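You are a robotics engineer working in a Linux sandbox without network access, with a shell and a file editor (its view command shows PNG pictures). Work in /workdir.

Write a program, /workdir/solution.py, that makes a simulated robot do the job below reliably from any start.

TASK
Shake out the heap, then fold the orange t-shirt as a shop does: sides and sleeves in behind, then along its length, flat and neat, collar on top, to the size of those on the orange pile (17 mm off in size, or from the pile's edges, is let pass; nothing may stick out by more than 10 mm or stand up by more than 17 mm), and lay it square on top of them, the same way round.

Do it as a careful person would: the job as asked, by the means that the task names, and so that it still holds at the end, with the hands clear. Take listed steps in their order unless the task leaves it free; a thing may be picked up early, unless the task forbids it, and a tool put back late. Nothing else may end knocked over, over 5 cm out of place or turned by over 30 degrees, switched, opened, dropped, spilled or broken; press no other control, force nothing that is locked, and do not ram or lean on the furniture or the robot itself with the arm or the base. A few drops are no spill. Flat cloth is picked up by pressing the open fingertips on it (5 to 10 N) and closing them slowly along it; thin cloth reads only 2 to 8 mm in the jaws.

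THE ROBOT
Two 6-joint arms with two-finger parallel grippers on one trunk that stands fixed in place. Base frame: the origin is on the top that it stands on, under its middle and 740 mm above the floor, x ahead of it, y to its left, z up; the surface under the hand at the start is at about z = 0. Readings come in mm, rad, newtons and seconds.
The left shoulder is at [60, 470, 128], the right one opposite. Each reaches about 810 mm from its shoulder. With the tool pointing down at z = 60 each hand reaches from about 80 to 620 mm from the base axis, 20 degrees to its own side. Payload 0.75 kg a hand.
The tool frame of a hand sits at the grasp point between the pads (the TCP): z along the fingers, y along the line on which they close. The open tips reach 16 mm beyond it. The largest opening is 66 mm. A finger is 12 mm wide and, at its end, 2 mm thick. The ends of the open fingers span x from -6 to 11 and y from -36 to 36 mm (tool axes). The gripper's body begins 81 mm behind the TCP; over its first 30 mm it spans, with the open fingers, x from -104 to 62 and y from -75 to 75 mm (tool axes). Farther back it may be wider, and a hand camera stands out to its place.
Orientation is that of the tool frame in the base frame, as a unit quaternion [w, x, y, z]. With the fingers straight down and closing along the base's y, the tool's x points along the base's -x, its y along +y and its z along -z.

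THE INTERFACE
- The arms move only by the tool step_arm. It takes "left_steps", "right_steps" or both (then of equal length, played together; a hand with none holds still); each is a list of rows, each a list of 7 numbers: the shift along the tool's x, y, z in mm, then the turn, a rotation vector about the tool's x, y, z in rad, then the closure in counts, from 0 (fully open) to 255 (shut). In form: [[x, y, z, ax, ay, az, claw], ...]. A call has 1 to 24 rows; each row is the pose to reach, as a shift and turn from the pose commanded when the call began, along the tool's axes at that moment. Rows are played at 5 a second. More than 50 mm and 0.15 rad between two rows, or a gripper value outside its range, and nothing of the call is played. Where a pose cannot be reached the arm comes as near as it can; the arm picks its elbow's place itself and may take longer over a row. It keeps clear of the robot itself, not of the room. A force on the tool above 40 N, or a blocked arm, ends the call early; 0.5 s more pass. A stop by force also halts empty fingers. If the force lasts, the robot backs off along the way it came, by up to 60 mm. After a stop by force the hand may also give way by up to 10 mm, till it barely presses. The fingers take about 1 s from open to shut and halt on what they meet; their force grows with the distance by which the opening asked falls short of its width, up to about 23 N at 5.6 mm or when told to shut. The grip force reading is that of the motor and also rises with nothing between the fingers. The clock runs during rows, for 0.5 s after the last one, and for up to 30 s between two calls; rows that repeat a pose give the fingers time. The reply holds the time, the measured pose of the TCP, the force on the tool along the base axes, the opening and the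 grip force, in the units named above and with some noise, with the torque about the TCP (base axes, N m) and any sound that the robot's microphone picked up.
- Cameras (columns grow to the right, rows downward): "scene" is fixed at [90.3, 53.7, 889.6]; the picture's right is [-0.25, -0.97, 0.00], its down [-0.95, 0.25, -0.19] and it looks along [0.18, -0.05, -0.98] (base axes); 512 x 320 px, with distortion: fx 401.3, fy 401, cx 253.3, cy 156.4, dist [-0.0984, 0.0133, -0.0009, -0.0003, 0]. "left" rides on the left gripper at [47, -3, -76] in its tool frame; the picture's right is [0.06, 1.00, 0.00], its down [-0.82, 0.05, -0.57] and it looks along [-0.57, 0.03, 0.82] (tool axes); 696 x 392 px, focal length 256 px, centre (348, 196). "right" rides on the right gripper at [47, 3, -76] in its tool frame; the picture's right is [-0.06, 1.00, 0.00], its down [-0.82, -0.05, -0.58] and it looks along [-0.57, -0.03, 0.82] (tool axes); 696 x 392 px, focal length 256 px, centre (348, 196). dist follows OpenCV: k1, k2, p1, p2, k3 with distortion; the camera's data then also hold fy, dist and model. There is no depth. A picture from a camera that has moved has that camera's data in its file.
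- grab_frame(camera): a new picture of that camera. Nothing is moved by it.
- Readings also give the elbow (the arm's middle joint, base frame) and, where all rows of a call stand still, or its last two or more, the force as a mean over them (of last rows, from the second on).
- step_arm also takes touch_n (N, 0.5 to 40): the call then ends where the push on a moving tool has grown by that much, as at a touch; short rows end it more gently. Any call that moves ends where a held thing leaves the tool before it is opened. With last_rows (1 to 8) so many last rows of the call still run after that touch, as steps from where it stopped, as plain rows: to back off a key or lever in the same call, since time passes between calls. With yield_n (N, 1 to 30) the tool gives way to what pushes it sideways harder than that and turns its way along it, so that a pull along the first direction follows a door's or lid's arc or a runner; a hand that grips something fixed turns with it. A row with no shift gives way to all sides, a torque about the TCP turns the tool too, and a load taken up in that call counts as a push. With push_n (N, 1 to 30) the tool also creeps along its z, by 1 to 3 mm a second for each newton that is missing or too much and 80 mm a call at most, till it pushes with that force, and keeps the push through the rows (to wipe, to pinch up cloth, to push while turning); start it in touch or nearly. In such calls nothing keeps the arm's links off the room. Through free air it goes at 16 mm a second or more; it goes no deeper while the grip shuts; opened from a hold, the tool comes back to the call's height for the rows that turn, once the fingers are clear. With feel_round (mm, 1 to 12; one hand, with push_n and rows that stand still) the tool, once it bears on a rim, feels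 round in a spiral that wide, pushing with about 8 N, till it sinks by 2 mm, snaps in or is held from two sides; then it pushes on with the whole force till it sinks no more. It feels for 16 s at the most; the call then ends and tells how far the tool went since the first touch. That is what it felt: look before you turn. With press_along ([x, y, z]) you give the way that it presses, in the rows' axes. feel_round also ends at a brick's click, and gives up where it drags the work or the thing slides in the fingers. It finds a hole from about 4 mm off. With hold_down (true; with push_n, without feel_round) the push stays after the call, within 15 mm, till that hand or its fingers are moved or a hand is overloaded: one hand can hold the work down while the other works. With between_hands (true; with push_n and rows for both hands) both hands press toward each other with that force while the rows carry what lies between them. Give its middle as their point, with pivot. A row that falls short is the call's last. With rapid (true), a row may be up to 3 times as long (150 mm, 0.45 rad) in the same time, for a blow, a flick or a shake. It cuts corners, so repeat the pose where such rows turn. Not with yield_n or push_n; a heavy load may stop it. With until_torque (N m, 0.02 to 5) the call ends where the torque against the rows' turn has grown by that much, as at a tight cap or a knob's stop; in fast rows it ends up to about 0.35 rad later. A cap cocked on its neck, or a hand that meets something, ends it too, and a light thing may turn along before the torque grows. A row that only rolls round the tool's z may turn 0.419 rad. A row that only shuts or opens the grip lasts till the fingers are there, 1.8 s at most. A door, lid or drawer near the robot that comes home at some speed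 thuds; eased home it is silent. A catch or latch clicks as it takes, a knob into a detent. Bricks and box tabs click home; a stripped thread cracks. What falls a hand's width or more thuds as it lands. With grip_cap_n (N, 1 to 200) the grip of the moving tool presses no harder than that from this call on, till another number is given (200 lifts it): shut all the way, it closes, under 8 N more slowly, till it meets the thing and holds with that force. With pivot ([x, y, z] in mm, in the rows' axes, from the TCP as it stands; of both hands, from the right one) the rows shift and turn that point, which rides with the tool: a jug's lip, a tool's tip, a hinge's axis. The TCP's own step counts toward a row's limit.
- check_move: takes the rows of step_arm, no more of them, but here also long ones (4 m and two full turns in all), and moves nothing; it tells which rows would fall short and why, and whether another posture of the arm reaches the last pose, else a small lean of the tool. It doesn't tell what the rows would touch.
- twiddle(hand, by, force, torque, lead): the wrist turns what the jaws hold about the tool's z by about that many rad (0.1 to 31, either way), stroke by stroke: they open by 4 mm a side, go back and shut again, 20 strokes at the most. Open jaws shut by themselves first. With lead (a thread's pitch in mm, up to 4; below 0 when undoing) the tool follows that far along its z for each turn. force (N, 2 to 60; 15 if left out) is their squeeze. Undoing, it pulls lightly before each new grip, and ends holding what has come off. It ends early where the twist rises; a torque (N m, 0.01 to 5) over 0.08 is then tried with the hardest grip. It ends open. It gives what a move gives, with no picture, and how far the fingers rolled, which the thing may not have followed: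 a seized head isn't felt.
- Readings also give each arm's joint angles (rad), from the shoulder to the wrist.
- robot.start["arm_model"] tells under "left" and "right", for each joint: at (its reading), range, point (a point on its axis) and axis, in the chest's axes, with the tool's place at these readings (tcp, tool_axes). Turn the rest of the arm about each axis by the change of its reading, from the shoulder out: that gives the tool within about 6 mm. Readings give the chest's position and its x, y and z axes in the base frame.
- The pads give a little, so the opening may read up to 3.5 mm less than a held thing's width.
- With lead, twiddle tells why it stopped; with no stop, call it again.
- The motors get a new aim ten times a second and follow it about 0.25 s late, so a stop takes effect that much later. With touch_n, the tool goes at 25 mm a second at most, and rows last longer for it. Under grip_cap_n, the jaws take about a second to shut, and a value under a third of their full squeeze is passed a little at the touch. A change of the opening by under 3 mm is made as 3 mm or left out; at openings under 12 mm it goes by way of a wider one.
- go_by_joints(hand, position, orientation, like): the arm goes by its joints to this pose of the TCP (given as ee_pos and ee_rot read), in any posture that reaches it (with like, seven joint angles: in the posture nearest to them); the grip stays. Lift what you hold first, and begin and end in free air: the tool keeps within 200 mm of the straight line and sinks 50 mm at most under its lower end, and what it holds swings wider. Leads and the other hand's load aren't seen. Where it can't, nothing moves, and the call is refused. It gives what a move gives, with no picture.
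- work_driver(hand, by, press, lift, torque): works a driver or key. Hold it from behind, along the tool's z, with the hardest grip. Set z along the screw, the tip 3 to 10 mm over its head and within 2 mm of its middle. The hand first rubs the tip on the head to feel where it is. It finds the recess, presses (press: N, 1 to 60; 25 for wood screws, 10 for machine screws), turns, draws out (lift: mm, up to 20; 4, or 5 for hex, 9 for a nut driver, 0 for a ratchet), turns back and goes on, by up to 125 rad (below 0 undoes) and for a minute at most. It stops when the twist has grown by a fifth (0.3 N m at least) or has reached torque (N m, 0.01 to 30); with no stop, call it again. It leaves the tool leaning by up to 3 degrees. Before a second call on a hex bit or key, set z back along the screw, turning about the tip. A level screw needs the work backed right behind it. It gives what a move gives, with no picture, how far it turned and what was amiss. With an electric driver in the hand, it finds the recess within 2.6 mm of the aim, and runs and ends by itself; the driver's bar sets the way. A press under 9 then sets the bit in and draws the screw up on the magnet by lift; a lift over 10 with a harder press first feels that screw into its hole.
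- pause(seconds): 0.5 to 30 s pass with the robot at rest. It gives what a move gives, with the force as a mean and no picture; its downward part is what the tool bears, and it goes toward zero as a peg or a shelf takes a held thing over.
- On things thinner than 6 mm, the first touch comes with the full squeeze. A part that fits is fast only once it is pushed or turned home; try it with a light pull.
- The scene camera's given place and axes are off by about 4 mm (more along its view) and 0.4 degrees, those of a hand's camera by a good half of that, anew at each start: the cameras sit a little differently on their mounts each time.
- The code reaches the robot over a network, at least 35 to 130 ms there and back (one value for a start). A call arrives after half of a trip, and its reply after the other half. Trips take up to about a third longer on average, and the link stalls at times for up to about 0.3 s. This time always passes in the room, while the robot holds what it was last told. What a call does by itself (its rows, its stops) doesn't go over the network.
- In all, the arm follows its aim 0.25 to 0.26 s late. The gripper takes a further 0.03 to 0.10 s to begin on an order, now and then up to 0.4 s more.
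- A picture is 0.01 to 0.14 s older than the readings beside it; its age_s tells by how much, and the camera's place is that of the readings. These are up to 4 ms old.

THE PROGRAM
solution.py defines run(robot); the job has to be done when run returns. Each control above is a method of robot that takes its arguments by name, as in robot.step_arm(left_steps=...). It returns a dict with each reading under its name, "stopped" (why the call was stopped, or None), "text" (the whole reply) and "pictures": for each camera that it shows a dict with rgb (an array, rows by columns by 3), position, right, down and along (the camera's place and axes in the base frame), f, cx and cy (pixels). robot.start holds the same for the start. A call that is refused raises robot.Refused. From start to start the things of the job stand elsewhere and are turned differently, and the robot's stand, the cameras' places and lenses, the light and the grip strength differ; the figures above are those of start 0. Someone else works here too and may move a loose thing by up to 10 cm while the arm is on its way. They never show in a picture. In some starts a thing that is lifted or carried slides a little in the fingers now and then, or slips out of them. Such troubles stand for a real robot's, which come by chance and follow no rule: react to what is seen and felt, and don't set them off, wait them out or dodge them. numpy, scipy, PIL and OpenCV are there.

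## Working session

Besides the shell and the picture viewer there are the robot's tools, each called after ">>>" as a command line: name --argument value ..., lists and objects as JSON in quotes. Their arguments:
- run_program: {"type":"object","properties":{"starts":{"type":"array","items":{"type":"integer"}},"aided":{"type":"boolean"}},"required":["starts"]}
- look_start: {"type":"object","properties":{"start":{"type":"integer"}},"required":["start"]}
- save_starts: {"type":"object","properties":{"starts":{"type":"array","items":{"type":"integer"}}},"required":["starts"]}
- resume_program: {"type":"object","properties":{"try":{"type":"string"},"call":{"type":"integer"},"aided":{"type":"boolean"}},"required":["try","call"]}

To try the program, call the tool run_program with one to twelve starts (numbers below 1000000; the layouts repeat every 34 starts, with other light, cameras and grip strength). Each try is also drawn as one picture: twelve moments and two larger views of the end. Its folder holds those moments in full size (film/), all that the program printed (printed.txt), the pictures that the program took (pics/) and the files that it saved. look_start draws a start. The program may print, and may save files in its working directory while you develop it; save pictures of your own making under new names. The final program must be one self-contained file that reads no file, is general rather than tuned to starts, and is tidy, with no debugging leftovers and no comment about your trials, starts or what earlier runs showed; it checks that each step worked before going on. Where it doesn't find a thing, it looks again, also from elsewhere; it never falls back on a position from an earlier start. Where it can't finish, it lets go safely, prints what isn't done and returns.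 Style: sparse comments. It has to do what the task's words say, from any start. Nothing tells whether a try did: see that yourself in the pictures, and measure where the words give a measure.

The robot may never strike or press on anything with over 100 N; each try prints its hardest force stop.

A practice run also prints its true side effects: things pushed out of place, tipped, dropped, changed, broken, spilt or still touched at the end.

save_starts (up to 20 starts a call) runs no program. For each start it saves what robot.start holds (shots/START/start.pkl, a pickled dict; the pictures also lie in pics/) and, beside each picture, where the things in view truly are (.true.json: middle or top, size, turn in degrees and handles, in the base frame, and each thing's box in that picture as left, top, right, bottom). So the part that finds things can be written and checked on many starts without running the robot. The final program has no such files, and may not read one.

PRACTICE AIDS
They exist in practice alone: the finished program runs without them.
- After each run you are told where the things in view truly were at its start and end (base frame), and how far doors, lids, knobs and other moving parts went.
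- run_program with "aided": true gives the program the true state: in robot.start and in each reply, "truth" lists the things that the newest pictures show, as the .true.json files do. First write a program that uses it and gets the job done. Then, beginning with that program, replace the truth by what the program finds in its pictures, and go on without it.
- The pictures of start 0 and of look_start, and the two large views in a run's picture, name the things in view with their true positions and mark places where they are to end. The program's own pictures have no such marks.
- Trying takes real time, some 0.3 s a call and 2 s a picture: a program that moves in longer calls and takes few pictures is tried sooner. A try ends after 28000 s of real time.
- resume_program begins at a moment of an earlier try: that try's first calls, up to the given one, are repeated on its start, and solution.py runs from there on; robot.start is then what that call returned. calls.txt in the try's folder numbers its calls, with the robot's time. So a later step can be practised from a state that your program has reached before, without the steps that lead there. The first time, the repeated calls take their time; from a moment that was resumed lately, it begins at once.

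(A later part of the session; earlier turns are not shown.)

View /workdir/view/a.png

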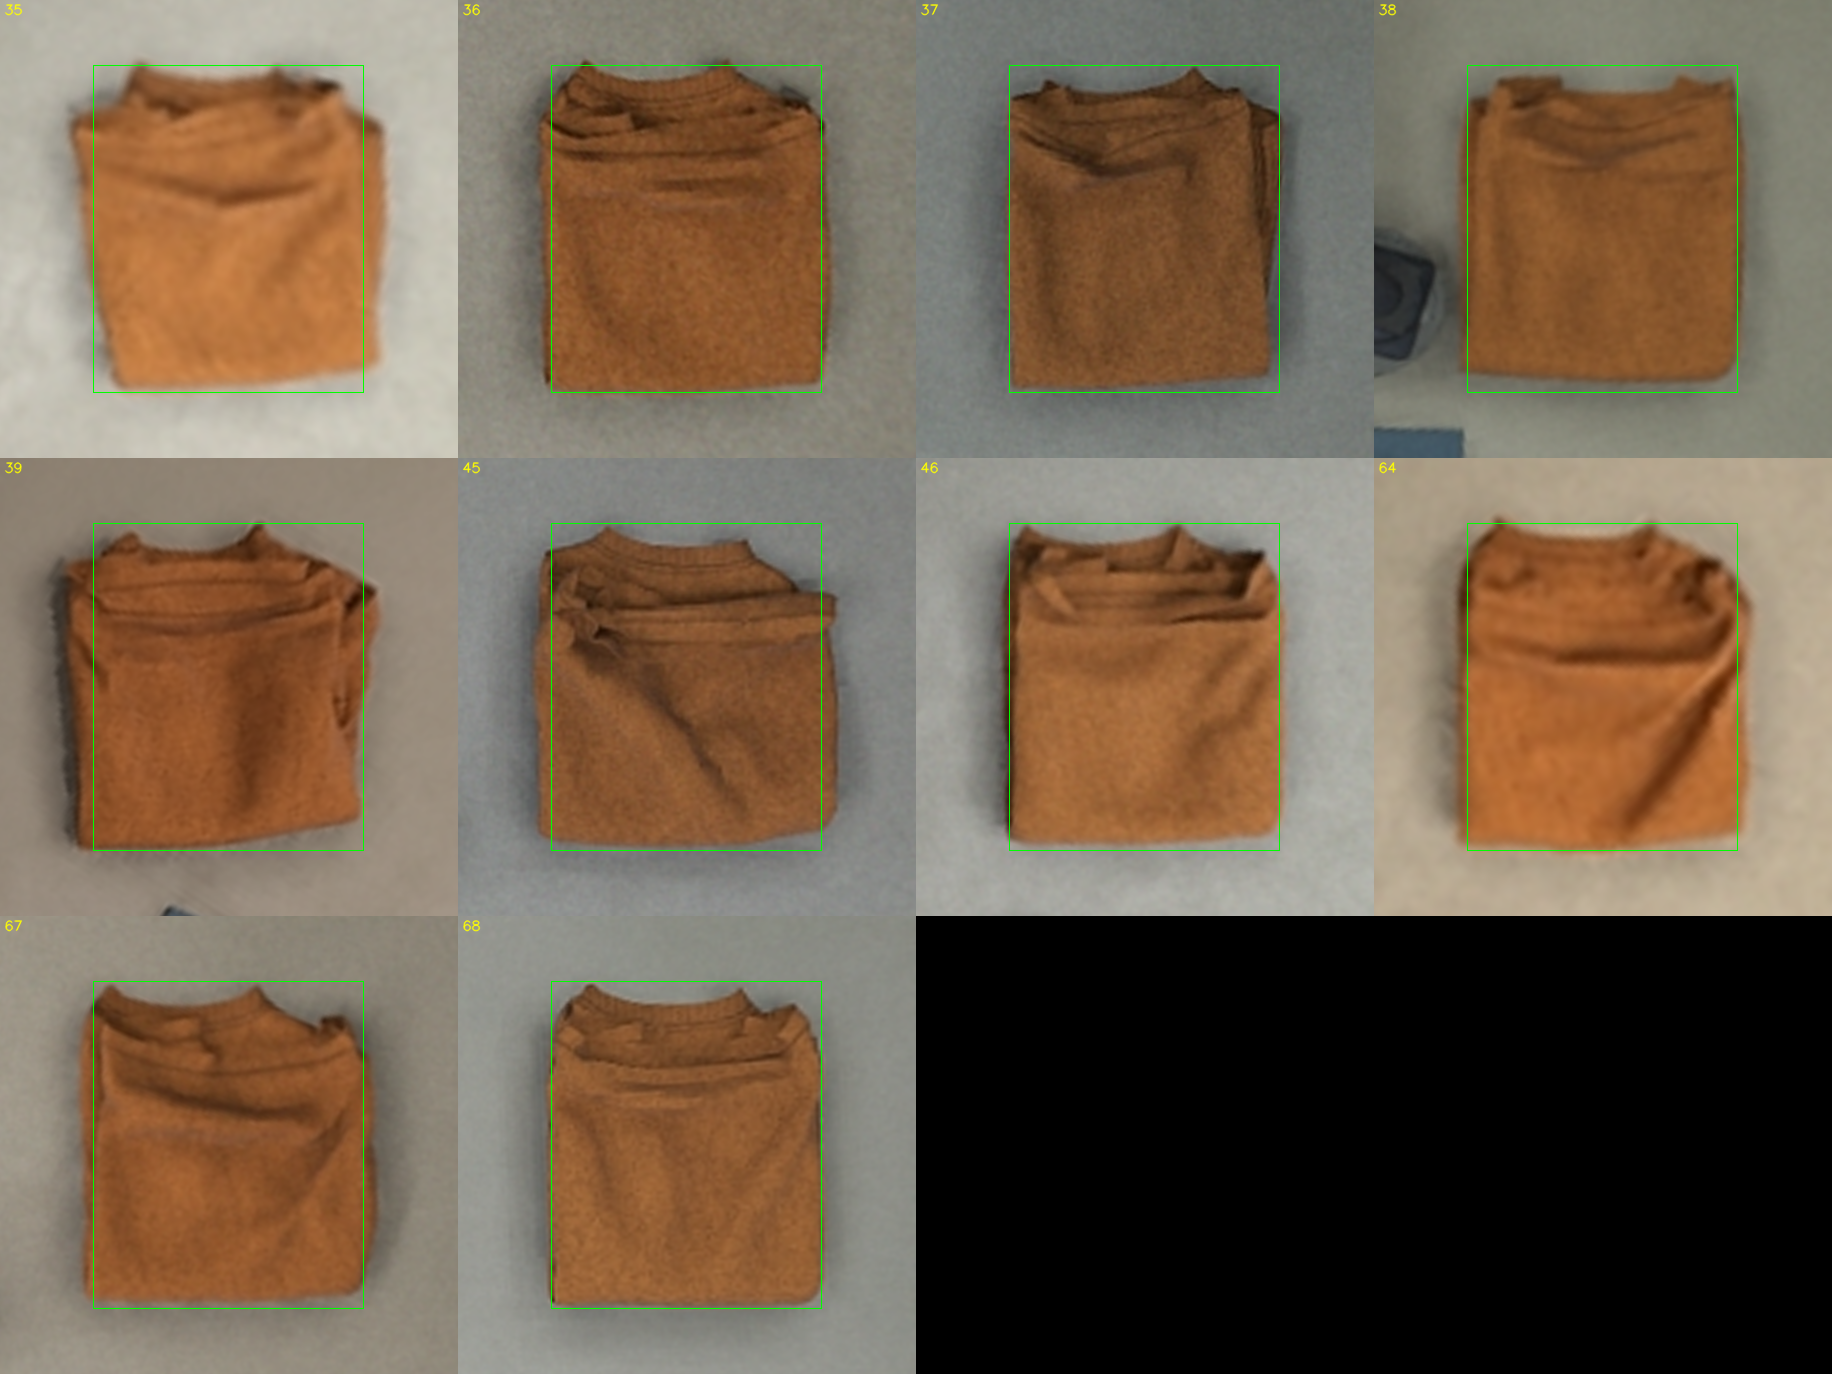

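```bash
cd /workdir; ls; ls g tools; wc -l g/*; cat g/a_core.py g/b_see.py
```

```text
g
pics
runs
shots
solution.py
src
start0
tools
view
g:
a_core.py
b_see.py
c_find.py
d_plan.py
e_hands.py
f_job.py
z_debug.py
z_variants.txt

tools:
after.py
balls.py
brief.py
build.py
endv.py
fake.py
fake2.py
fake3.py
geo.py
glib.py
grid.py
kp.py
lagfit.py
lib.py
mkids.py
mont.py
pnp.py
seq.py
stackv.py
variants.py
  209 g/a_core.py
  146 g/b_see.py
  127 g/c_find.py
  136 g/d_plan.py
  137 g/e_hands.py
  423 g/f_job.py
   68 g/z_debug.py
    2 g/z_variants.txt
 1248 total
"""Shakes out a t-shirt, folds it as a shop does and lays it on the pile. Lengths in mm, angles in rad."""
import contextlib
import itertools
import math
import re

import cv2
import numpy as np
from scipy.spatial.transform import Rotation

HANDS = ("left", "right")
SIDE = {"left": 1, "right": -1}
SHOULDER = {"left": np.array([60.0, 470.0, 128.0]), "right": np.array([60.0, -470.0, 128.0])}
MAST_TOP = np.array([-140.0, 0.0, 680.0])
X, Y = np.eye(2)
DOWN = np.diag([-1.0, 1.0, -1.0])
OPEN, SHUT = 0, 255
TIP = 16.0
# The gripper and wrist as balls, in tool axes from the fingertips.
BALLS = np.array([(0, 57, -112), (0, -57, -112), (-80, 0, -120), (-80, 0, -152), (40, 0, -100), (0, 0, -120), (0, 0, -170), (0, 0, -216)], float)
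RADII = np.array([24, 24, 29, 30, 24, 40, 40, 42], float)

# Landmarks of the flat shirt as (from the hem, from the centre line).
HEM, ARMPIT, CUFF_LOW, CUFF, SEAM, COLLAR, NAPE = np.array(
    [(0, 154), (250, 150), (238, 180), (305, 232), (385, 150), (430, 58), (414, 0)], float)
# Length and width of a folded shirt, of the pile's outline without the collar's points, and of the board under it.
FOLDED, PILE, BOARD = np.array([(229, 189), (219, 187), (280, 230)], float)
PILE_TOP = 50.0
# The size folded to, and where the fold comes to lie along the pile.
LENGTH, WIDTH, FOLD = 225.0, 183.0, -107.0


class Failed(Exception):
    pass


def vec(*a):
    return np.array(a, float)


def xyz(p, z):
    return vec(p[0], p[1], z)


def norm(v):
    return np.linalg.norm(v, axis=-1)


def unit(v):
    return v / max(norm(v), 1e-9)


def wrap(a):
    return (a + math.pi) % (2 * math.pi) - math.pi


def heading(a):
    return np.stack([np.cos(a), np.sin(a)], -1)


def angle_of(v):
    return np.arctan2(v[..., 1], v[..., 0])


def left_of(u):
    return np.stack([-u[..., 1], u[..., 0]], -1)


def turned(v, angle):
    return math.cos(angle) * v + math.sin(angle) * left_of(v)


def counts(width):
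    return SHUT * (1 - width / 66)


def spin(axes, *angles):
    return Rotation.from_euler(axes, np.stack(np.broadcast_arrays(*angles), -1)).as_matrix()


def tool(yaw, pitch=0.0):
    """Tool axes facing `yaw`, jaws closing across it, the fingers swung forward by `pitch`."""
    return spin("ZY", yaw, -pitch) @ DOWN


def edge_tool(yaw, facing, lean, pitch=0.0):
    """Jaws closing along `yaw`, the fingers leaning that way; facing +1 faces to the right of it."""
    return spin("ZY", yaw, -lean) @ tool(-facing * math.pi / 2, pitch)


def swung(R, toward, angle):
    """The tool axes R with the fingers swung toward a level direction."""
    return Rotation.from_rotvec(angle * vec(toward[1], -toward[0], 0)).as_matrix() @ R


def turn_between(a, b):
    return Rotation.from_matrix(a.T @ b).as_rotvec()


class Frame:
    """Table axes: v points along `yaw`, u to the left of it."""

    def __init__(self, origin, yaw):
        self.origin, self.yaw = np.asarray(origin, float), yaw
        self.v = heading(yaw)
        self.u = left_of(self.v)

    def at(self, s, t):
        return self.origin + np.multiply.outer(s, self.u) + np.multiply.outer(t, self.v)

    def of(self, p):
        return (p - self.origin) @ self.u, (p - self.origin) @ self.v


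class Pose:
    """Where the fingertips are, the tool's axes and the closure."""

    def __init__(self, tip, R, grip=SHUT):
        self.tip, self.R, self.grip = np.array(tip, float), np.array(R, float), grip

    def but(self, by=(0, 0, 0), grip=None):
        return Pose(self.tip + by, self.R, self.grip if grip is None else grip)

    def toward(self, other, t):
        R = self.R @ Rotation.from_rotvec(t * turn_between(self.R, other.R)).as_matrix()
        return Pose(self.tip + t * (other.tip - self.tip), R, self.grip + t * (other.grip - self.grip))

    @property
    def tcp(self):
        return self.tip - TIP * self.R[:, 2]


class Arms:
    """Base-frame motion on top of step_arm. When mirrored, left and right swap in all that is read and sent."""

    def __init__(self, robot):
        self.robot, self.now = robot, robot.start
        self.flip, self.name = vec(1, 1, 1), {h: h for h in HANDS}
        self.cmd = {h: self.measured(h, OPEN if self.opening(h) > 30 else SHUT) for h in HANDS}

    def mirror(self):
        m = vec(1, -1, 1)
        other = dict(zip(HANDS, HANDS[::-1]))
        self.flip, self.name = self.flip * m, {h: self.name[other[h]] for h in HANDS}
        self.cmd = {other[h]: Pose(P.tip * m, P.R * np.outer(m, m), P.grip) for h, P in self.cmd.items()}

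    def read(self, h, what):
        return np.array(self.now[f"{self.name[h]}_{what}"], float)

    def measured(self, h, grip=SHUT):
        R = Rotation.from_quat(np.roll(self.read(h, "ee_rot"), -1)).as_matrix() * np.outer(self.flip, self.flip)
        return Pose(self.read(h, "ee_pos") * self.flip + TIP * R[:, 2], R, grip)

    def tip(self, h):
        return self.measured(h).tip

    def force(self, h):
        return self.read(h, "force") * self.flip

    def opening(self, h):
        return float(self.read(h, "opening"))

    def picture(self, camera):
        camera = self.name.get(camera, camera)
        cam = dict(self.robot.grab_frame(camera=camera)["pictures"][camera])
        return {**cam, **{k: np.array(cam[k], float) * self.flip for k in ("position", "right", "down", "along")}}

    def rows(self, legs, step, turn):
        """Cuts legs ({hand: Pose}, with an optional least row count "n") into rows."""
        hands = [h for h in HANDS if any(h in leg for leg in legs)]
        at, rows = {h: self.cmd[h] for h in hands}, []
        for leg in legs:
            to = {h: leg.get(h, at[h]) for h in hands}
            n = max([leg.get("n", 1)] + [math.ceil(max(
                norm(to[h].tcp - at[h].tcp) / step, norm(turn_between(at[h].R, to[h].R)) / turn) - 1e-6) for h in hands])
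            rows += [{h: at[h].toward(to[h], (k + 1) / n) for h in hands} for k in range(n)]
            at = to
        return rows

    def go(self, *legs, **options):
        """Plays the legs; False if the arms were stopped or fell short."""
        step, turn = (135, 0.4) if options.get("rapid") else (44, 0.135)
        rows = [{h: within_reach(h, P) for h, P in row.items()} for row in self.rows(legs, step, turn)]
        rows = self.rows(rows, step + 4, turn + 0.01)
        return all(self.play(rows[k:k + 24], **options) for k in range(0, len(rows), 24))

    def play(self, rows, **options):
        steps = {}
        for h in rows[0]:
            c = self.cmd[h]
            steps[self.name[h] + "_steps"] = [
                [*map(float, c.R.T @ (r[h].tcp - c.tcp) * self.flip),
                 *map(float, turn_between(c.R, r[h].R) * self.flip * self.flip[1]), int(round(r[h].grip))] for r in rows]
        way = options.get("press_along", vec(0, 0, 1))
        if "press_along" in options:
            options["press_along"] = [float(v) for v in way * self.flip]
        self.now = self.robot.step_arm(**steps, **options)
        stopped, text = self.now["stopped"], self.now["text"]
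        short = [int(k) for k in re.findall(r"out of reach[^\n]*?row (\d+)", text)]
        for h in rows[0]:
            last = rows[min(short) - 1 if short else -1][h]
            if stopped or self.name[h] + " hand out of reach" in text:
                last = self.measured(h, last.grip)
            elif "push_n" in options:
                down = last.R @ way
                last = last.but(by=down * (self.tip(h)[2] - 9 - last.tip[2]) / down[2])
            self.cmd[h] = last
        trace(self, rows, options)  # DEBUG
        return not (stopped or short)


def project(cam, P):
    P = P - cam["position"]
    z = np.maximum(P @ cam["along"], 1e-3)
    x, y = P @ cam["right"] / z, P @ cam["down"] / z
    if cam.get("dist") is not None:
        k1, k2, p1, p2, k3 = cam["dist"]
        r2 = np.minimum(x * x + y * y, 2.0)
        g = 1 + r2 * (k1 + r2 * (k2 + r2 * k3))
        x, y = x * g + 2 * p1 * x * y + p2 * (r2 + 2 * x * x), y * g + p1 * (r2 + 2 * y * y) + 2 * p2 * x * y
    return np.stack([cam["f"] * x + cam["cx"], cam.get("fy", cam["f"]) * y + cam["cy"]], -1)


def patch(centre, radius, res=2.0, yaw=0.0):
    """A square grid of table points; its first index runs along `yaw`, its second to the left of that."""
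    k = np.arange(-radius, radius + res / 2, res)
    return centre + k[:, None, None] * heading(yaw) + k[None, :, None] * left_of(heading(yaw))


def depth_in(P, centre, yaw, size):
    """How far points lie inside a rectangle; negative outside it."""
    d = heading(yaw)
    a, b = size[0] / 2 - abs((P - centre) @ d), size[1] / 2 - abs((P - centre) @ left_of(d))
    return np.where((a < 0) & (b < 0), -np.hypot(a, b), np.minimum(a, b))


def climb(score, start, steps, rounds=5):
    """Pattern search for the maximum of `score`."""
    x, best = np.array(start, float), score(np.array(start, float))
    for steps in np.multiply.outer(0.5 ** np.arange(rounds), np.diag(steps)):
        for _ in range(12):
            value, y = max(((score(x + s), x + s) for s in (*steps, *-steps)), key=lambda o: o[0])
            if value <= best:
                break
            best, x = value, y
    return x, best


class Picture:
    """A camera picture sorted into layers: +1 where orange (or blue), -1 where not, 0 where the robot hides it."""

    def __init__(self, cam):
        self.cam = cam
        rgb = cv2.GaussianBlur(cam["rgb"].astype(np.float32), (0, 0), 0.7) + 3
        warm, bright = np.log(rgb[..., 0] / rgb[..., 2]), rgb.max(-1)
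        light = np.percentile(bright, 85)
        plain = (bright > 0.45 * light) & (warm > -0.25) & (warm < 0.5)
        warm -= np.median(warm[plain]) if plain.sum() > 500 else 0.1
        orange, blue = np.clip((warm - 0.45) / 0.25, -1, 1), np.clip((-warm - 0.25) / 0.12, -1, 1)
        dark = (bright < 0.36 * light) & (orange < 0.5) & ((blue < 0.5) | (bright < 0.2 * light))
        dark = cv2.dilate(cv2.morphologyEx(dark.astype(np.uint8), cv2.MORPH_OPEN, np.ones((3, 3))), np.ones((5, 5)))
        seen = 1 - dark.astype(np.float32)
        self.layers = {"orange": orange * seen, "blue": blue * seen, "seen": seen, "light": np.log(rgb[..., 0])}

    def at(self, P, z, layer="orange"):
        uv = project(self.cam, np.concatenate([P, np.full(P.shape[:-1] + (1,), z)], -1)).clip(-9, 9999).astype(np.float32)
        uv = uv.reshape(-1, P.shape[-2] if P.ndim > 1 else 1, 2)
        return cv2.remap(self.layers[layer], uv, None, cv2.INTER_LINEAR).reshape(P.shape[:-1])

    def lifted(self, P, z, to):
        """Where the sight lines to points at height z pass the height `to`."""
        eye = self.cam["position"]
        return eye[:2] + (P - eye[:2]) * (eye[2] - to) / (eye[2] - z)


class Map:
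    """Pictures read as one map at height z: +1 on the shirt, -1 off it, 0 where none shows it."""

    def __init__(self, pictures, z=4.0, pile=None):
        self.pictures, self.z, self.pile = list(pictures), z, pile

    def at(self, P, layer="orange"):
        found, unseen = np.zeros(P.shape[:-1], np.float32), np.ones(P.shape[:-1], bool)
        for picture in self.pictures:
            value, seen = picture.at(P, self.z, layer), picture.at(P, self.z, "seen") > 0.99
            if self.pile and layer == "orange":
                size = (self.pile.origin, self.pile.yaw, PILE + 30)
                value[np.maximum(depth_in(P, *size), depth_in(picture.lifted(P, self.z, PILE_TOP), *size)) > 0] = -1
            found[unseen & seen] = value[unseen & seen]
            unseen &= ~seen
        return found

    def add(self, picture, centre):
        """Adds a hand's picture, its camera turned so that it agrees with the others round `centre`."""
        P, cam = patch(centre, 200, 5.0), picture.cam
        known = self.at(P)

        def agreement(turn):
            Q = Rotation.from_rotvec(turn).as_matrix()
            picture.cam = {**cam, **{k: Q @ cam[k] for k in ("right", "down", "along")}}
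            return (picture.at(P, self.z) * known - abs(picture.at(P, self.z) * known)).sum() - 3e3 * turn @ turn

        agreement(climb(agreement, (0, 0, 0), (0.04, 0.04, 0.04))[0])
        self.pictures.append(picture)

    def shows(self, P):
        return self.at(P, "seen") > 0.5

    def rim(self, inside, out, far=120):
        """Where the cloth ends on the way from `inside` along `out`; None if that is not seen."""
        s = self.at(inside + np.arange(0, far, 1.0)[:, None] * out)
        off = np.flatnonzero(np.convolve(s < -0.3, np.ones(6), "valid") == 6)
        on = np.flatnonzero(s[:off[0]] > 0.2) if len(off) else []
        if not len(on) or off[0] - on[-1] > 8:
            return None
        return inside + (on[-1] + off[0]) / 2 * out

    def edge(self, inside, out, half, far=120):
        """A straight piece of outline as (point, outward normal), sought across +-half; None if not seen."""
        along = left_of(out)
        found = [self.rim(inside + s * along, out, far) for s in np.linspace(-half, half, 21)]
        found = np.array([p - inside for p in found if p is not None]).reshape(-1, 2)
        if len(found) < 8:
            return None
        s, d = found @ along, found @ out
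        i, j = np.triu_indices(len(s), 3)
        slope = np.median((d[j] - d[i]) / (s[j] - s[i]))
        return inside + np.median(d - slope * s) * out, unit(out - slope * along)

    def outline(self, centre, radius, res=1.5):
        """The outline of the largest piece of cloth round `centre`; None if there is none."""
        mask = cv2.morphologyEx((self.at(patch(centre, radius, res)) > 0).astype(np.uint8), cv2.MORPH_OPEN, np.ones((3, 3)))
        largest = max(cv2.findContours(mask, cv2.RETR_EXTERNAL, cv2.CHAIN_APPROX_NONE)[0], key=cv2.contourArea, default=None)
        if largest is None or cv2.contourArea(largest) * res**2 < 2500:
            return None
        return largest[:, 0, ::-1] * res - radius + centre


def meet(a, b):
    return np.linalg.solve(np.array([a[1], b[1]]), [a[0] @ a[1], b[0] @ b[1]])


def shift_between(wide, close, centre, guess, reach=34, radius=70):
    """How far from its place in `wide` the outline round `centre` lies in `close`."""
    near = patch(centre, radius)
    known = (wide.at(near) * np.exp(-norm(near - centre) ** 2 / (2 * 36.0**2))).astype(np.float32)
    shifts, best = patch(vec(0, 0), reach), (-np.inf, guess)
    for yaw in (0, -0.05, 0.05, -0.1, 0.1):
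        seen = close.at(patch(centre + guess, radius + reach, yaw=yaw))
        fit = cv2.matchTemplate(seen, known, cv2.TM_CCORR) - cv2.matchTemplate(abs(seen), abs(known), cv2.TM_CCORR)
        fit = fit / (abs(known).sum() + 1) - 2e-5 * norm(shifts) ** 2 - 0.6 * yaw**2
        k = np.unravel_index(fit.argmax(), fit.shape)
        if fit[k] > best[0]:
            best = fit[k], guess + turned(shifts[k], yaw)
    return best[1]
```

```bash
cd /workdir; cat g/c_find.py
```

```text
def find_limit(picture):
    """How far ahead the table reaches and whether a wall stands there; None if that is not seen."""
    xs = np.arange(400, 800, 2.0)
    P = np.stack(np.meshgrid(xs, np.arange(-420, 420, 6.0), indexing="ij"), -1)
    bare = (picture.at(P, 0) < -0.99) & (picture.at(P, 0, "blue") < -0.5)
    slope = np.diff(picture.at(P, 0, "light"), axis=0)
    light = np.cumsum([np.median(s[m]) if m.sum() > 5 else 0 for s, m in zip(slope, bare[1:] & bare[:-1])])
    fallen = np.flatnonzero(light[:-18] - light[18:] > 0.15)
    if not len(fallen):
        return None
    k = fallen[0] + 18
    low = k + np.argmin(light[k:k + 12])
    if light[k - 6] - light[k] > 0.12 and light[low:low + 12].max() - light[low] < 0.06:
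        return xs[k], False
    return xs[low], True


def spot_pile(pictures):
    """A rough place for the pile, by the blue board under it; None if no board is in view."""
    P, T = patch(vec(200, 0), 700, 6.0), patch(vec(0, 0), 198, 6.0)
    view = Map(pictures, 15)
    orange, blue = view.at(P), view.at(P, "blue")
    bare = ((orange < 0) & (blue < 0)).astype(np.float32)
    if (blue > 0.5).sum() < 25:
        return None
    best = (0, None)
    for yaw in np.arange(0, math.pi, 0.13):
        board, shirts = (np.clip(depth_in(T, 0, yaw, size) / 6 + 0.5, 0, 1).astype(np.float32) for size in (BOARD, PILE))
        rim, middle, wrong = (cv2.matchTemplate(a, b, cv2.TM_CCORR) for a, b in (
            (blue.clip(0), 2 * board - 3 * shirts), (orange.clip(0), shirts), (bare, board)))
        fit = np.minimum(rim + 0.3 * middle, 4 * np.minimum(rim, middle)) - wrong
        k = np.unravel_index(fit.argmax(), fit.shape)
        if fit[k] > best[0]:
            best = fit[k], Frame(P[k[0] + 33, k[1] + 33], yaw)
    return best[1]


def fit_pile(picture, guess, near=None, trust=1.0):
    """The pile's frame that best explains its silhouette, all round or close to one point, and the share of it seen."""
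    P = patch(guess.origin, 200, 2.5) if near is None else patch(near, 110, 2.0)
    P = P[abs(depth_in(picture.lifted(P, 30, 30), guess.origin, guess.yaw, PILE)) < 60]
    weight = 1.0 if near is None else np.exp(-norm(P - near) ** 2 / (2 * 55.0**2))
    seen, levels = picture.at(P[None], 30)[0] * weight, [picture.lifted(P, 30, z) for z in (19, 41)]
    pivot = guess.origin if near is None else near

    def frame(x):
        return Frame(pivot + x[:2] + turned(guess.origin - pivot, x[2] / 100), guess.yaw + x[2] / 100)

    def score(x):
        F = frame(x)
        depth = np.maximum(*(depth_in(Q, F.origin, F.yaw, PILE) for Q in levels))
        return seen @ np.clip(depth / 4, -1, 1) - 0.02 * trust * (x * x) @ (1, 1, 3)

    F = frame(climb(score, (0, 0, 0), (8, 8, 6))[0])
    rim = abs(depth_in(P, F.origin, F.yaw, PILE)) < 12
    return F, float((picture.at(P[None], 30, "seen")[0][rim] > 0.5).mean()) if rim.any() else 0.0


def toward_collar(picture, pile):
    """The pile's frame with v toward the collar, which is the end that shows dark lines."""
    lines = []
    for F in (pile, Frame(pile.origin, wrap(pile.yaw + math.pi))):
        P = patch(F.at(0, 60), 36, 1.5, F.yaw)
        light = picture.at(P, PILE_TOP, "light")
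        light = cv2.GaussianBlur(light, (0, 0), 1.5) - cv2.GaussianBlur(light, (0, 0), 5)
        cloth = cv2.erode(picture.at(P, PILE_TOP), np.ones((17, 17))) > 0.5
        lines.append((light[cloth].std() if cloth.mean() > 0.2 else 0.015, F))
    log("collar lines", [round(float(v), 4) for v, _ in lines])  # DEBUG
    return max(lines, key=lambda o: o[0])[1]


def farthest_ends(outline):
    hull = cv2.convexHull(outline.astype(np.float32))[:, 0].astype(float)
    i, j = np.unravel_index(norm(hull[:, None] - hull).argmax(), (len(hull),) * 2)
    return hull[i], hull[j]


def corner(view, tip, radius=32):
    """The middle of the cloth round a corner of its outline."""
    P = patch(tip, radius)
    P = P[(view.at(P) > 0) & (norm(P - tip) < radius)]
    return P.mean(0) if len(P) else tip


def fit_shirt(view, guess):
    """The frame (origin in the middle of the hem) that fits the shirt's far half, and how well, up to 1."""
    line = np.array([(0, 0), HEM, ARMPIT, CUFF_LOW, CUFF, SEAM, COLLAR])
    marks, signs = [], []
    for a, b, weight in zip(line, line[1:], (0.7, 1, 0.3, 0.3, 0.5, 1)):
        along = a + np.arange(0, 1, 6 / norm(b - a))[:, None] * (b - a)
        for off in (-26, -14, -5, 5, 14, 26):
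            marks.append(along + off * left_of(unit(b - a)))
            signs.append(np.full(len(along), -weight * np.sign(off)))
    marks, signs = np.concatenate(marks), np.concatenate(signs)
    middle = guess.at(200, 120)

    def frame(x):
        return Frame(middle + x[:2] + turned(guess.origin - middle, x[2] / 200), guess.yaw + x[2] / 200)

    def score(x):
        return view.at(frame(x).at(*marks.T)) @ signs / abs(signs).sum()

    starts = sorted(itertools.product(range(-100, 101, 25), range(-100, 101, 25), range(-120, 121, 30)), key=lambda x: -score(vec(*x)))
    x, fit = max((climb(score, x, (10, 10, 10), 4) for x in starts[:4]), key=lambda o: o[1])
    return frame(x), fit


def collar_point(outline, F, t):
    """The point of the collar that stands out most, looked for about `t` from the frame's axis."""
    s, across = F.of(outline)
    return outline[np.argmax(np.where(abs(across - t) < 32, s + 0.05 * across, -1e9))]


def neckline(view, point, F):
    """How clearly the deep neckline of the shirt's front runs from the collar's far point."""
    best = 0.0
    for skew, depth in itertools.product((-0.15, 0, 0.15), (56, 64, 72)):
        G = Frame(point, F.yaw + skew)
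        r, a = np.meshgrid(np.linspace(0.65, 1.4, 26), np.linspace(0.4, 1.15, 16))
        P = G.at(-depth * r * np.sin(a), 56 * (r * np.cos(a) - 1))
        light = cv2.blur(view.at(P, "light"), (3, 3))
        for k in range(9, 16):
            dip = np.minimum(light[:, k - 7:k - 3].max(1), light[:, k + 4:k + 8].max(1)) - light[:, k]
            best = max(best, np.percentile(dip, 25))
    return best
```

```bash
cd /workdir; cat g/d_plan.py g/e_hands.py
```

```text
def wrist_and_elbow(h, tip, R):
    """Where wrist and elbow are for a pose, and its margin to the arm's limits, roughly in mm."""
    w = tip - 216 * R[..., 2] - SHOULDER[h]
    d, r = norm(w), norm(w[..., :2])
    c = d.clip(50, 605)
    up = np.arctan2(w[..., 2], r) + np.arccos((306**2 + c * c - 300**2) / (2 * 306 * c))
    out, z = w * (1, 1, 0) / (r[..., None] + 1e-9), vec(0, 0, 1)
    elbow = 306 * (np.cos(up)[..., None] * out + np.sin(up)[..., None] * z)
    fore = (w * (c / d)[..., None] - elbow) / 300
    side = np.cross(z, out)
    along, across, over = ((a[..., None] * R).sum(-2) for a in (fore, side, np.cross(fore, side)))
    q2, q4 = math.pi / 2 - up - 0.196, np.arctan2(across[..., 2], -over[..., 2])
    q5, q6 = np.arccos(along[..., 2].clip(-1, 1)), np.arctan2(-along[..., 1], -along[..., 0])
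    slack = np.min([602 - d, d - 196, r - 45, 300 * (1.21 - q2), 200 * (2.16 - q5), 200 * (q5 - 0.25),
                    200 * (2.6 - abs(q4)), 200 * (2.9 - abs(q6))], 0)
    return w + SHOULDER[h], elbow + SHOULDER[h], slack


def body(tip, R):
    return tip[..., None, :] + BALLS @ np.swapaxes(R, -1, -2)


def gap(a, b):
    """The room between two grippers, each given as (tips, axes)."""
    return (norm(body(*a)[..., None, :] - body(*b)[..., None, :, :]) - RADII[:, None] - RADII).min((-1, -2))


def short_of(margin, wanted=20):
    return (wanted - margin).clip(0) + 3 * (-margin).clip(0)


def leanings(tip, R, step=0.4, most=1.2):
    """Ways to be at a place, as (tips, axes, costs): R itself and R leant to any side."""
    w = patch(vec(0, 0), most, step).reshape(-1, 2)
    w = np.pad(w[norm(w) < most + 0.05], ((0, 0), (0, 1)))
    return np.broadcast_to(tip, w.shape), Rotation.from_rotvec(w).as_matrix() @ R, 25 * norm(w)


def within_reach(h, P):
    if wrist_and_elbow(h, P.tip, P.R)[2] > 3:
        return P
    tips, R, cost = leanings(P.tip, P.R, 0.05)
    return Pose(P.tip, R[np.argmin(cost + 5 * short_of(wrist_and_elbow(h, tips, R)[2], 4))], P.grip)


class Site:
    """A place to grip, by a point of the cloth's edge and the way inward from it.

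    With `facing` (+1 or -1) the outer finger goes under the edge; without, both fingers pinch `depth` inside it."""

    def __init__(self, edge, inward, facing=0, pitch=0.0, depth=15, width=44, lean=0.15, z=0.0, skew=0.24):
        self.edge, self.inward, self.facing, self.z = np.array(edge, float), inward, facing, z
        self.pitch, self.depth, self.width, self.lean, self.skew = pitch, depth, width, lean, skew

    def ways(self, skews=5, pitches=17):
        skew, pitch = (a.ravel() for a in np.meshgrid(np.linspace(-self.skew, self.skew, skews), np.linspace(-0.8, 0.8, pitches)))
        yaw, cost = angle_of(self.inward) + skew, 7 * abs(skew) / self.skew + 12 * abs(pitch - self.pitch)
        if not self.facing:
            return np.tile(xyz(self.edge + self.depth * self.inward, self.z), (len(yaw), 1)), tool(yaw, pitch), cost
        R = edge_tool(yaw, self.facing, self.lean, pitch)
        return xyz(self.edge - 9 * self.inward, self.z) + self.facing * self.width / 2 * R[..., 1], R, cost


class Room:
    """What the hands and the shirt have to keep clear of."""

    def __init__(self):
        self.limit, self.wall, self.pile, self.top = 480.0, True, None, PILE_TOP

    def free(self, P):
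        """How far table points lie from the table's ends and from the robot's feet."""
        return np.min([self.limit - P[..., 0], P[..., 0] + 40, norm(P) - 48,
                       *(norm(P - s[:2]) - 100 for s in SHOULDER.values())], 0)

    def off_board(self, P):
        return -depth_in(P, self.pile.origin, self.pile.yaw, BOARD)

    def margin(self, h, tip, R):
        wrist, elbow, slack = wrist_and_elbow(h, tip, R)
        arm = wrist[..., None, :] + (elbow - wrist)[..., None, :] * vec(0.2, 0.33, 0.6)[:, None]
        C = np.concatenate([body(tip, R), arm], -2)
        flat, z = C[..., :2], C[..., 2]
        up = unit(MAST_TOP)
        far = [z + 12, norm(C - (C @ up)[..., None] * up) - 22, np.hypot((norm(flat) - 45).clip(0), (z - 50).clip(0)),
               *(np.hypot((norm(flat - s[:2]) - 68).clip(0), (z - 190).clip(0)) for s in SHOULDER.values())]
        if self.wall:
            far.append(self.limit - 5 - C[..., 0])
        if self.pile:
            beside = -depth_in(flat, self.pile.origin, self.pile.yaw, FOLDED)
            far.append(np.hypot(beside.clip(0), (z - self.top).clip(0)) + 6)
        foot = np.maximum(norm(tip[..., :2] - SHOULDER[h][:2]) - 112, tip[..., 2] - 90)
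        before_mast = np.maximum(wrist[..., 0] + 20, SIDE[h] * tip[..., 1])
        return np.min([slack, foot, before_mast, (np.min(far, 0) - np.append(RADII, (70, 70, 36))).min(-1)], 0)

    def strain(self, ways, F=None, via=((0, 0, 40),)):
        """How badly each choice among the hands' ways suits, come to by `via`; F holds the frames they are given in."""
        costs = []
        for h, (tips, R, cost) in ways.items():
            if F:
                Q = spin("ZY", F.yaw, 0)[..., None, :, :]
                tips, R = (Q @ tips[..., None])[..., 0] + (F.origin @ np.eye(2, 3))[..., None, :], Q @ R
            costs.append(cost + short_of(np.min([self.margin(h, tips + by, R) for by in ((0, 0, 0), *via)], 0)))
        if len(ways) == 1:
            return costs[0][..., None]
        a, b = ways.values()
        return costs[0][..., :, None] + costs[1][..., None, :] + short_of(gap((a[0][:, None], a[1][:, None]), b[:2]), 14)

    def best(self, ways, **options):
        strain = self.strain(ways, **options)
        picks = np.unravel_index(strain.argmin(), strain.shape)
        log("    strain", round(strain.min()))  # DEBUG
        return {h: Pose(w[0][k], w[1][k]) for (h, w), k in zip(ways.items(), picks)}

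    def aim(self, h, tip, R, grip=SHUT):
        """The pose with the fingertips at `tip`, leaning from R no more than reach and room demand."""
        tips, R, cost = leanings(tip, R, 0.1)
        return Pose(tip, R[np.argmin(cost + short_of(self.margin(h, tips, R)))], grip)

    def apart(self, leg):
        """The leg, with the two grippers leant away from each other if they would meet."""
        if not all(h in leg for h in HANDS) or gap(*((leg[h].tip, leg[h].R) for h in HANDS)) > 5:
            return leg
        poses = self.best({h: leanings(leg[h].tip, leg[h].R, 0.15, 0.6) for h in HANDS}, via=())
        return {**leg, **{h: P.but(grip=leg[h].grip) for h, P in poses.items()}}

    def place(self, cost, centre, yaw):
        """The frame round the preferred one that has the least cost."""
        best = vec(0, 0, 0)
        for span, n in (((200, 200, 0.6), (9, 9, 7)), ((36, 36, 0.14), (5, 5, 5))):
            x = best + np.stack(np.meshgrid(*map(np.linspace, np.negative(span), span, n)), -1).reshape(-1, 3)
            total = cost(Frame(centre + x[:, :2], yaw + x[:, 2])) + 0.06 * norm(x[:, :2]) + 30 * abs(x[:, 2])
            best = x[total.argmin()]
        log("    place", np.round(centre + best[:2]), round(yaw + best[2], 2), "cost", round(total.min()))  # DEBUG
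        return Frame(centre + best[:2], yaw + best[2])


def seen(found, what):
    if found is None:
        raise Failed(f"{what} is not to be seen")
    return found


class Hands(Arms):
    """Takes hold of cloth, carries it and lets it go."""

    def __init__(self, robot):
        super().__init__(robot)
        self.room, self.holding, self.laid = Room(), set(), False
        self.aim = self.room.aim
        # Where each hand's readings put a point, less where the scene camera puts it.
        self.offset = {h: vec(0, 0) for h in HANDS}

    def move(self, *legs, **options):
        legs = [self.room.apart(leg) for leg in legs]
        arrived = self.go(*legs, **options)
        if any(self.opening(h) < 1.2 for h in self.holding):
            raise Failed("the shirt slipped out of a hand")
        if not arrived and not self.go(legs[-1]):
            raise Failed("an arm did not get where it should")

    def travel(self, poses, *then):
        """Goes through free air, round the front of the mast and the way that the wrists can roll."""
        halfway = {}
        for h, P in poses.items():
            start, M = self.cmd[h], self.cmd[h].toward(P, 0.5)
            tip = np.maximum(M.tip, (170, -999, 190)) if norm(P.tip - start.tip) > 250 else M.tip
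            rolls = [wrap(angle_of(Q.R[:, 1]) - math.pi / 2 - angle_of(Q.tip - SHOULDER[h])) for Q in (start, P)]
            R = M.R if abs(rolls[0] - rolls[1]) < 2.6 else tool(angle_of(tip - SHOULDER[h]) + np.mean(rolls))
            halfway[h] = self.aim(h, tip, R, P.grip)
        self.move(halfway, poses, *then)

    def park(self, hands=HANDS):
        poses = {h: Pose((300, 530 * SIDE[h], 250), tool(-0.9 * SIDE[h]), OPEN) for h in hands}
        poses = {h: P for h, P in poses.items() if norm(self.cmd[h].tip - P.tip) > 5}
        if poses:
            self.travel(poses)

    def settle(self, tips):
        """Brings the fingertips as they are read to these places."""
        self.move({**{h: self.cmd[h].but(by=np.clip(p - self.tip(h), -30, 30)) for h, p in tips.items()}, "n": 2})

    def hover(self, poses, height=24):
        legs = [{h: P.but(by=(0, 0, z)) for h, P in poses.items()} for z in (height + 20, height)]
        if any(norm(self.cmd[h].tip - P.tip) > 90 for h, P in poses.items()):
            self.travel({h: self.aim(h, P.tip + (0, 0, 110), P.R, P.grip) for h, P in poses.items()}, *legs)
        else:
            self.move(*legs)
        # A press leaves the arm's aim at an unknown height, so take it anew from the readings.
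        for h in poses:
            self.cmd[h] = self.cmd[h].but(by=(0, 0, self.tip(h)[2] - 3 - self.cmd[h].tip[2]))

    def locate(self, h, view, site, first):
        """Where the hand's own camera puts the site's edge point."""
        close = Map([Picture(self.picture(h))], view.z)
        if first:
            self.offset[h] = shift_between(view, close, site.edge, self.offset[h])
        edge, n = site.edge + self.offset[h], site.inward
        rim = close.edge(edge + 22 * n, -n, 8, 60)
        log("    align", h, np.round(self.offset[h]), "rim", rim and round((rim[0] - edge) @ n, 1))  # DEBUG
        return rim[0] if rim and abs((rim[0] - edge) @ n) < (6 if first else 30) else edge

    def press_and_shut(self, poses, force):
        """Presses the open fingertips down at these poses and shuts them slowly along what they rest on."""
        options, above = {"push_n": force}, {}
        for h, P in poses.items():
            up = P.R[:, 2] / P.R[2, 2]
            if len(poses) == 1:
                up, options["press_along"] = vec(0, 0, 1), -self.cmd[h].R[2]
            above[h] = P.but(by=13 * up + xyz(np.clip(self.cmd[h].tip - self.tip(h), -6, 6), 0))
        legs = [{**above, "n": 2}, {**above, "n": 6}]
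        for k in range(1, 10):
            t = min(k / 7, 1)
            legs.append({h: P.but(by=vec(0, 0, -t * 33 * (1 - P.grip / SHUT) * abs(P.R[2, 1])) + 0.8 * (-1) ** k * P.R[:, 0],
                                  grip=P.grip + t * (SHUT - P.grip)) for h, P in above.items()})
        if not self.go(*legs, **options):
            self.go({**{h: self.cmd[h].but(grip=SHUT, by=(0, 0, -6)) for h in poses}, "n": 2})

    def grab(self, view, sites, lift=30):
        """Grips at the sites and lifts. Gives, by hand, the edge point beside the tips and how far inside it they shut."""
        todo, grips = dict(sites), {}
        for attempt in range(3):
            poses = {h: P.but(grip=counts(todo[h].width)) for h, P in self.room.best({h: s.ways() for h, s in todo.items()}).items()}
            self.hover({h: P.but(by=xyz(self.offset[h], 0)) for h, P in poses.items()})
            edges = {h: self.locate(h, view, s, attempt == 0) if view else s.edge + self.offset[h] for h, s in todo.items()}
            self.press_and_shut({h: P.but(by=xyz(edges[h] - todo[h].edge, 0)) for h, P in poses.items()}, 5 + attempt)
            for h, s in todo.items():
                depth = (self.tip(h)[:2] - edges[h]) @ s.inward
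                grips[h] = self.tip(h)[:2] - depth * s.inward, depth
            self.go({h: within_reach(h, Pose(xyz(self.cmd[h].tip, s.z + lift), self.cmd[h].R)) for h, s in todo.items()})
            for h in todo:  # DEBUG
                self.picture(h)  # DEBUG
                log("GRIP", h, "op", self.opening(h), "in", round(grips[h][1]), "side", round((grips[h][0] - edges[h]) @ left_of(todo[h].inward)))  # DEBUG
            self.holding |= {h for h in todo if self.opening(h) >= 1.2}
            todo = {h: s for h, s in todo.items() if h not in self.holding}
            if not todo:
                return grips
            for s in todo.values():
                s.width, s.depth, s.lean = min(s.width + 6, 64), s.depth + 4, (0.3, 0.0, 0.0)[attempt]
        raise Failed("the fingers did not get the cloth")

    def release(self, outward, width=32, back=32):
        """Opens the jaws, the lower finger staying where it is, and draws them out level."""
        self.holding -= set(outward)
        opened = {h: self.cmd[h].but(grip=counts(width), by=xyz(3 * d, 0) + 0.4 * width * self.cmd[h].R[2, 1] * self.cmd[h].R[:, 1])
                  for h, d in outward.items()}
        clear = {h: self.aim(h, P.tip + xyz(back * outward[h], 10), P.R, P.grip) for h, P in opened.items()}
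        self.go({**opened, "n": 2}, self.room.apart({**clear, "n": 2}))
        self.rise(outward)

    def rise(self, hands):
        up = {}
        for h in hands:
            P = self.cmd[h]
            out = (P.tip - SHOULDER[h])[:2]
            up[h] = self.aim(h, P.tip + xyz(unit(out) * np.clip(170 - norm(out), 0, 50), 90), P.R, P.grip)
        self.go(self.room.apart(up))

    def shake(self, *shifts):
        top = {h: self.cmd[h] for h in HANDS}
        self.move(*[{h: P.but(by=by) for h, P in top.items()} for by in (*shifts, (0, 0, 0), (0, 0, 0))], rapid=True)

    def stretch(self, limit):
        """Draws the hands apart until the cloth between them pulls; gives their distance as commanded."""
        for step in range(6):
            span = (self.tip("left") - self.tip("right")) * (1, 1, 0)
            pull = (self.force("right") - self.force("left")) @ unit(span) / 2
            log("    stretch", round(norm(span)), round(pull, 1))  # DEBUG
            if (pull > 4.5 and step) or norm(span) > limit:
                break
            self.move({h: self.cmd[h].but(by=SIDE[h] * (10 if norm(span) < limit - 50 else 5) * unit(span)) for h in HANDS})
        return norm((self.cmd["left"].tip - self.cmd["right"].tip)[:2])
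```

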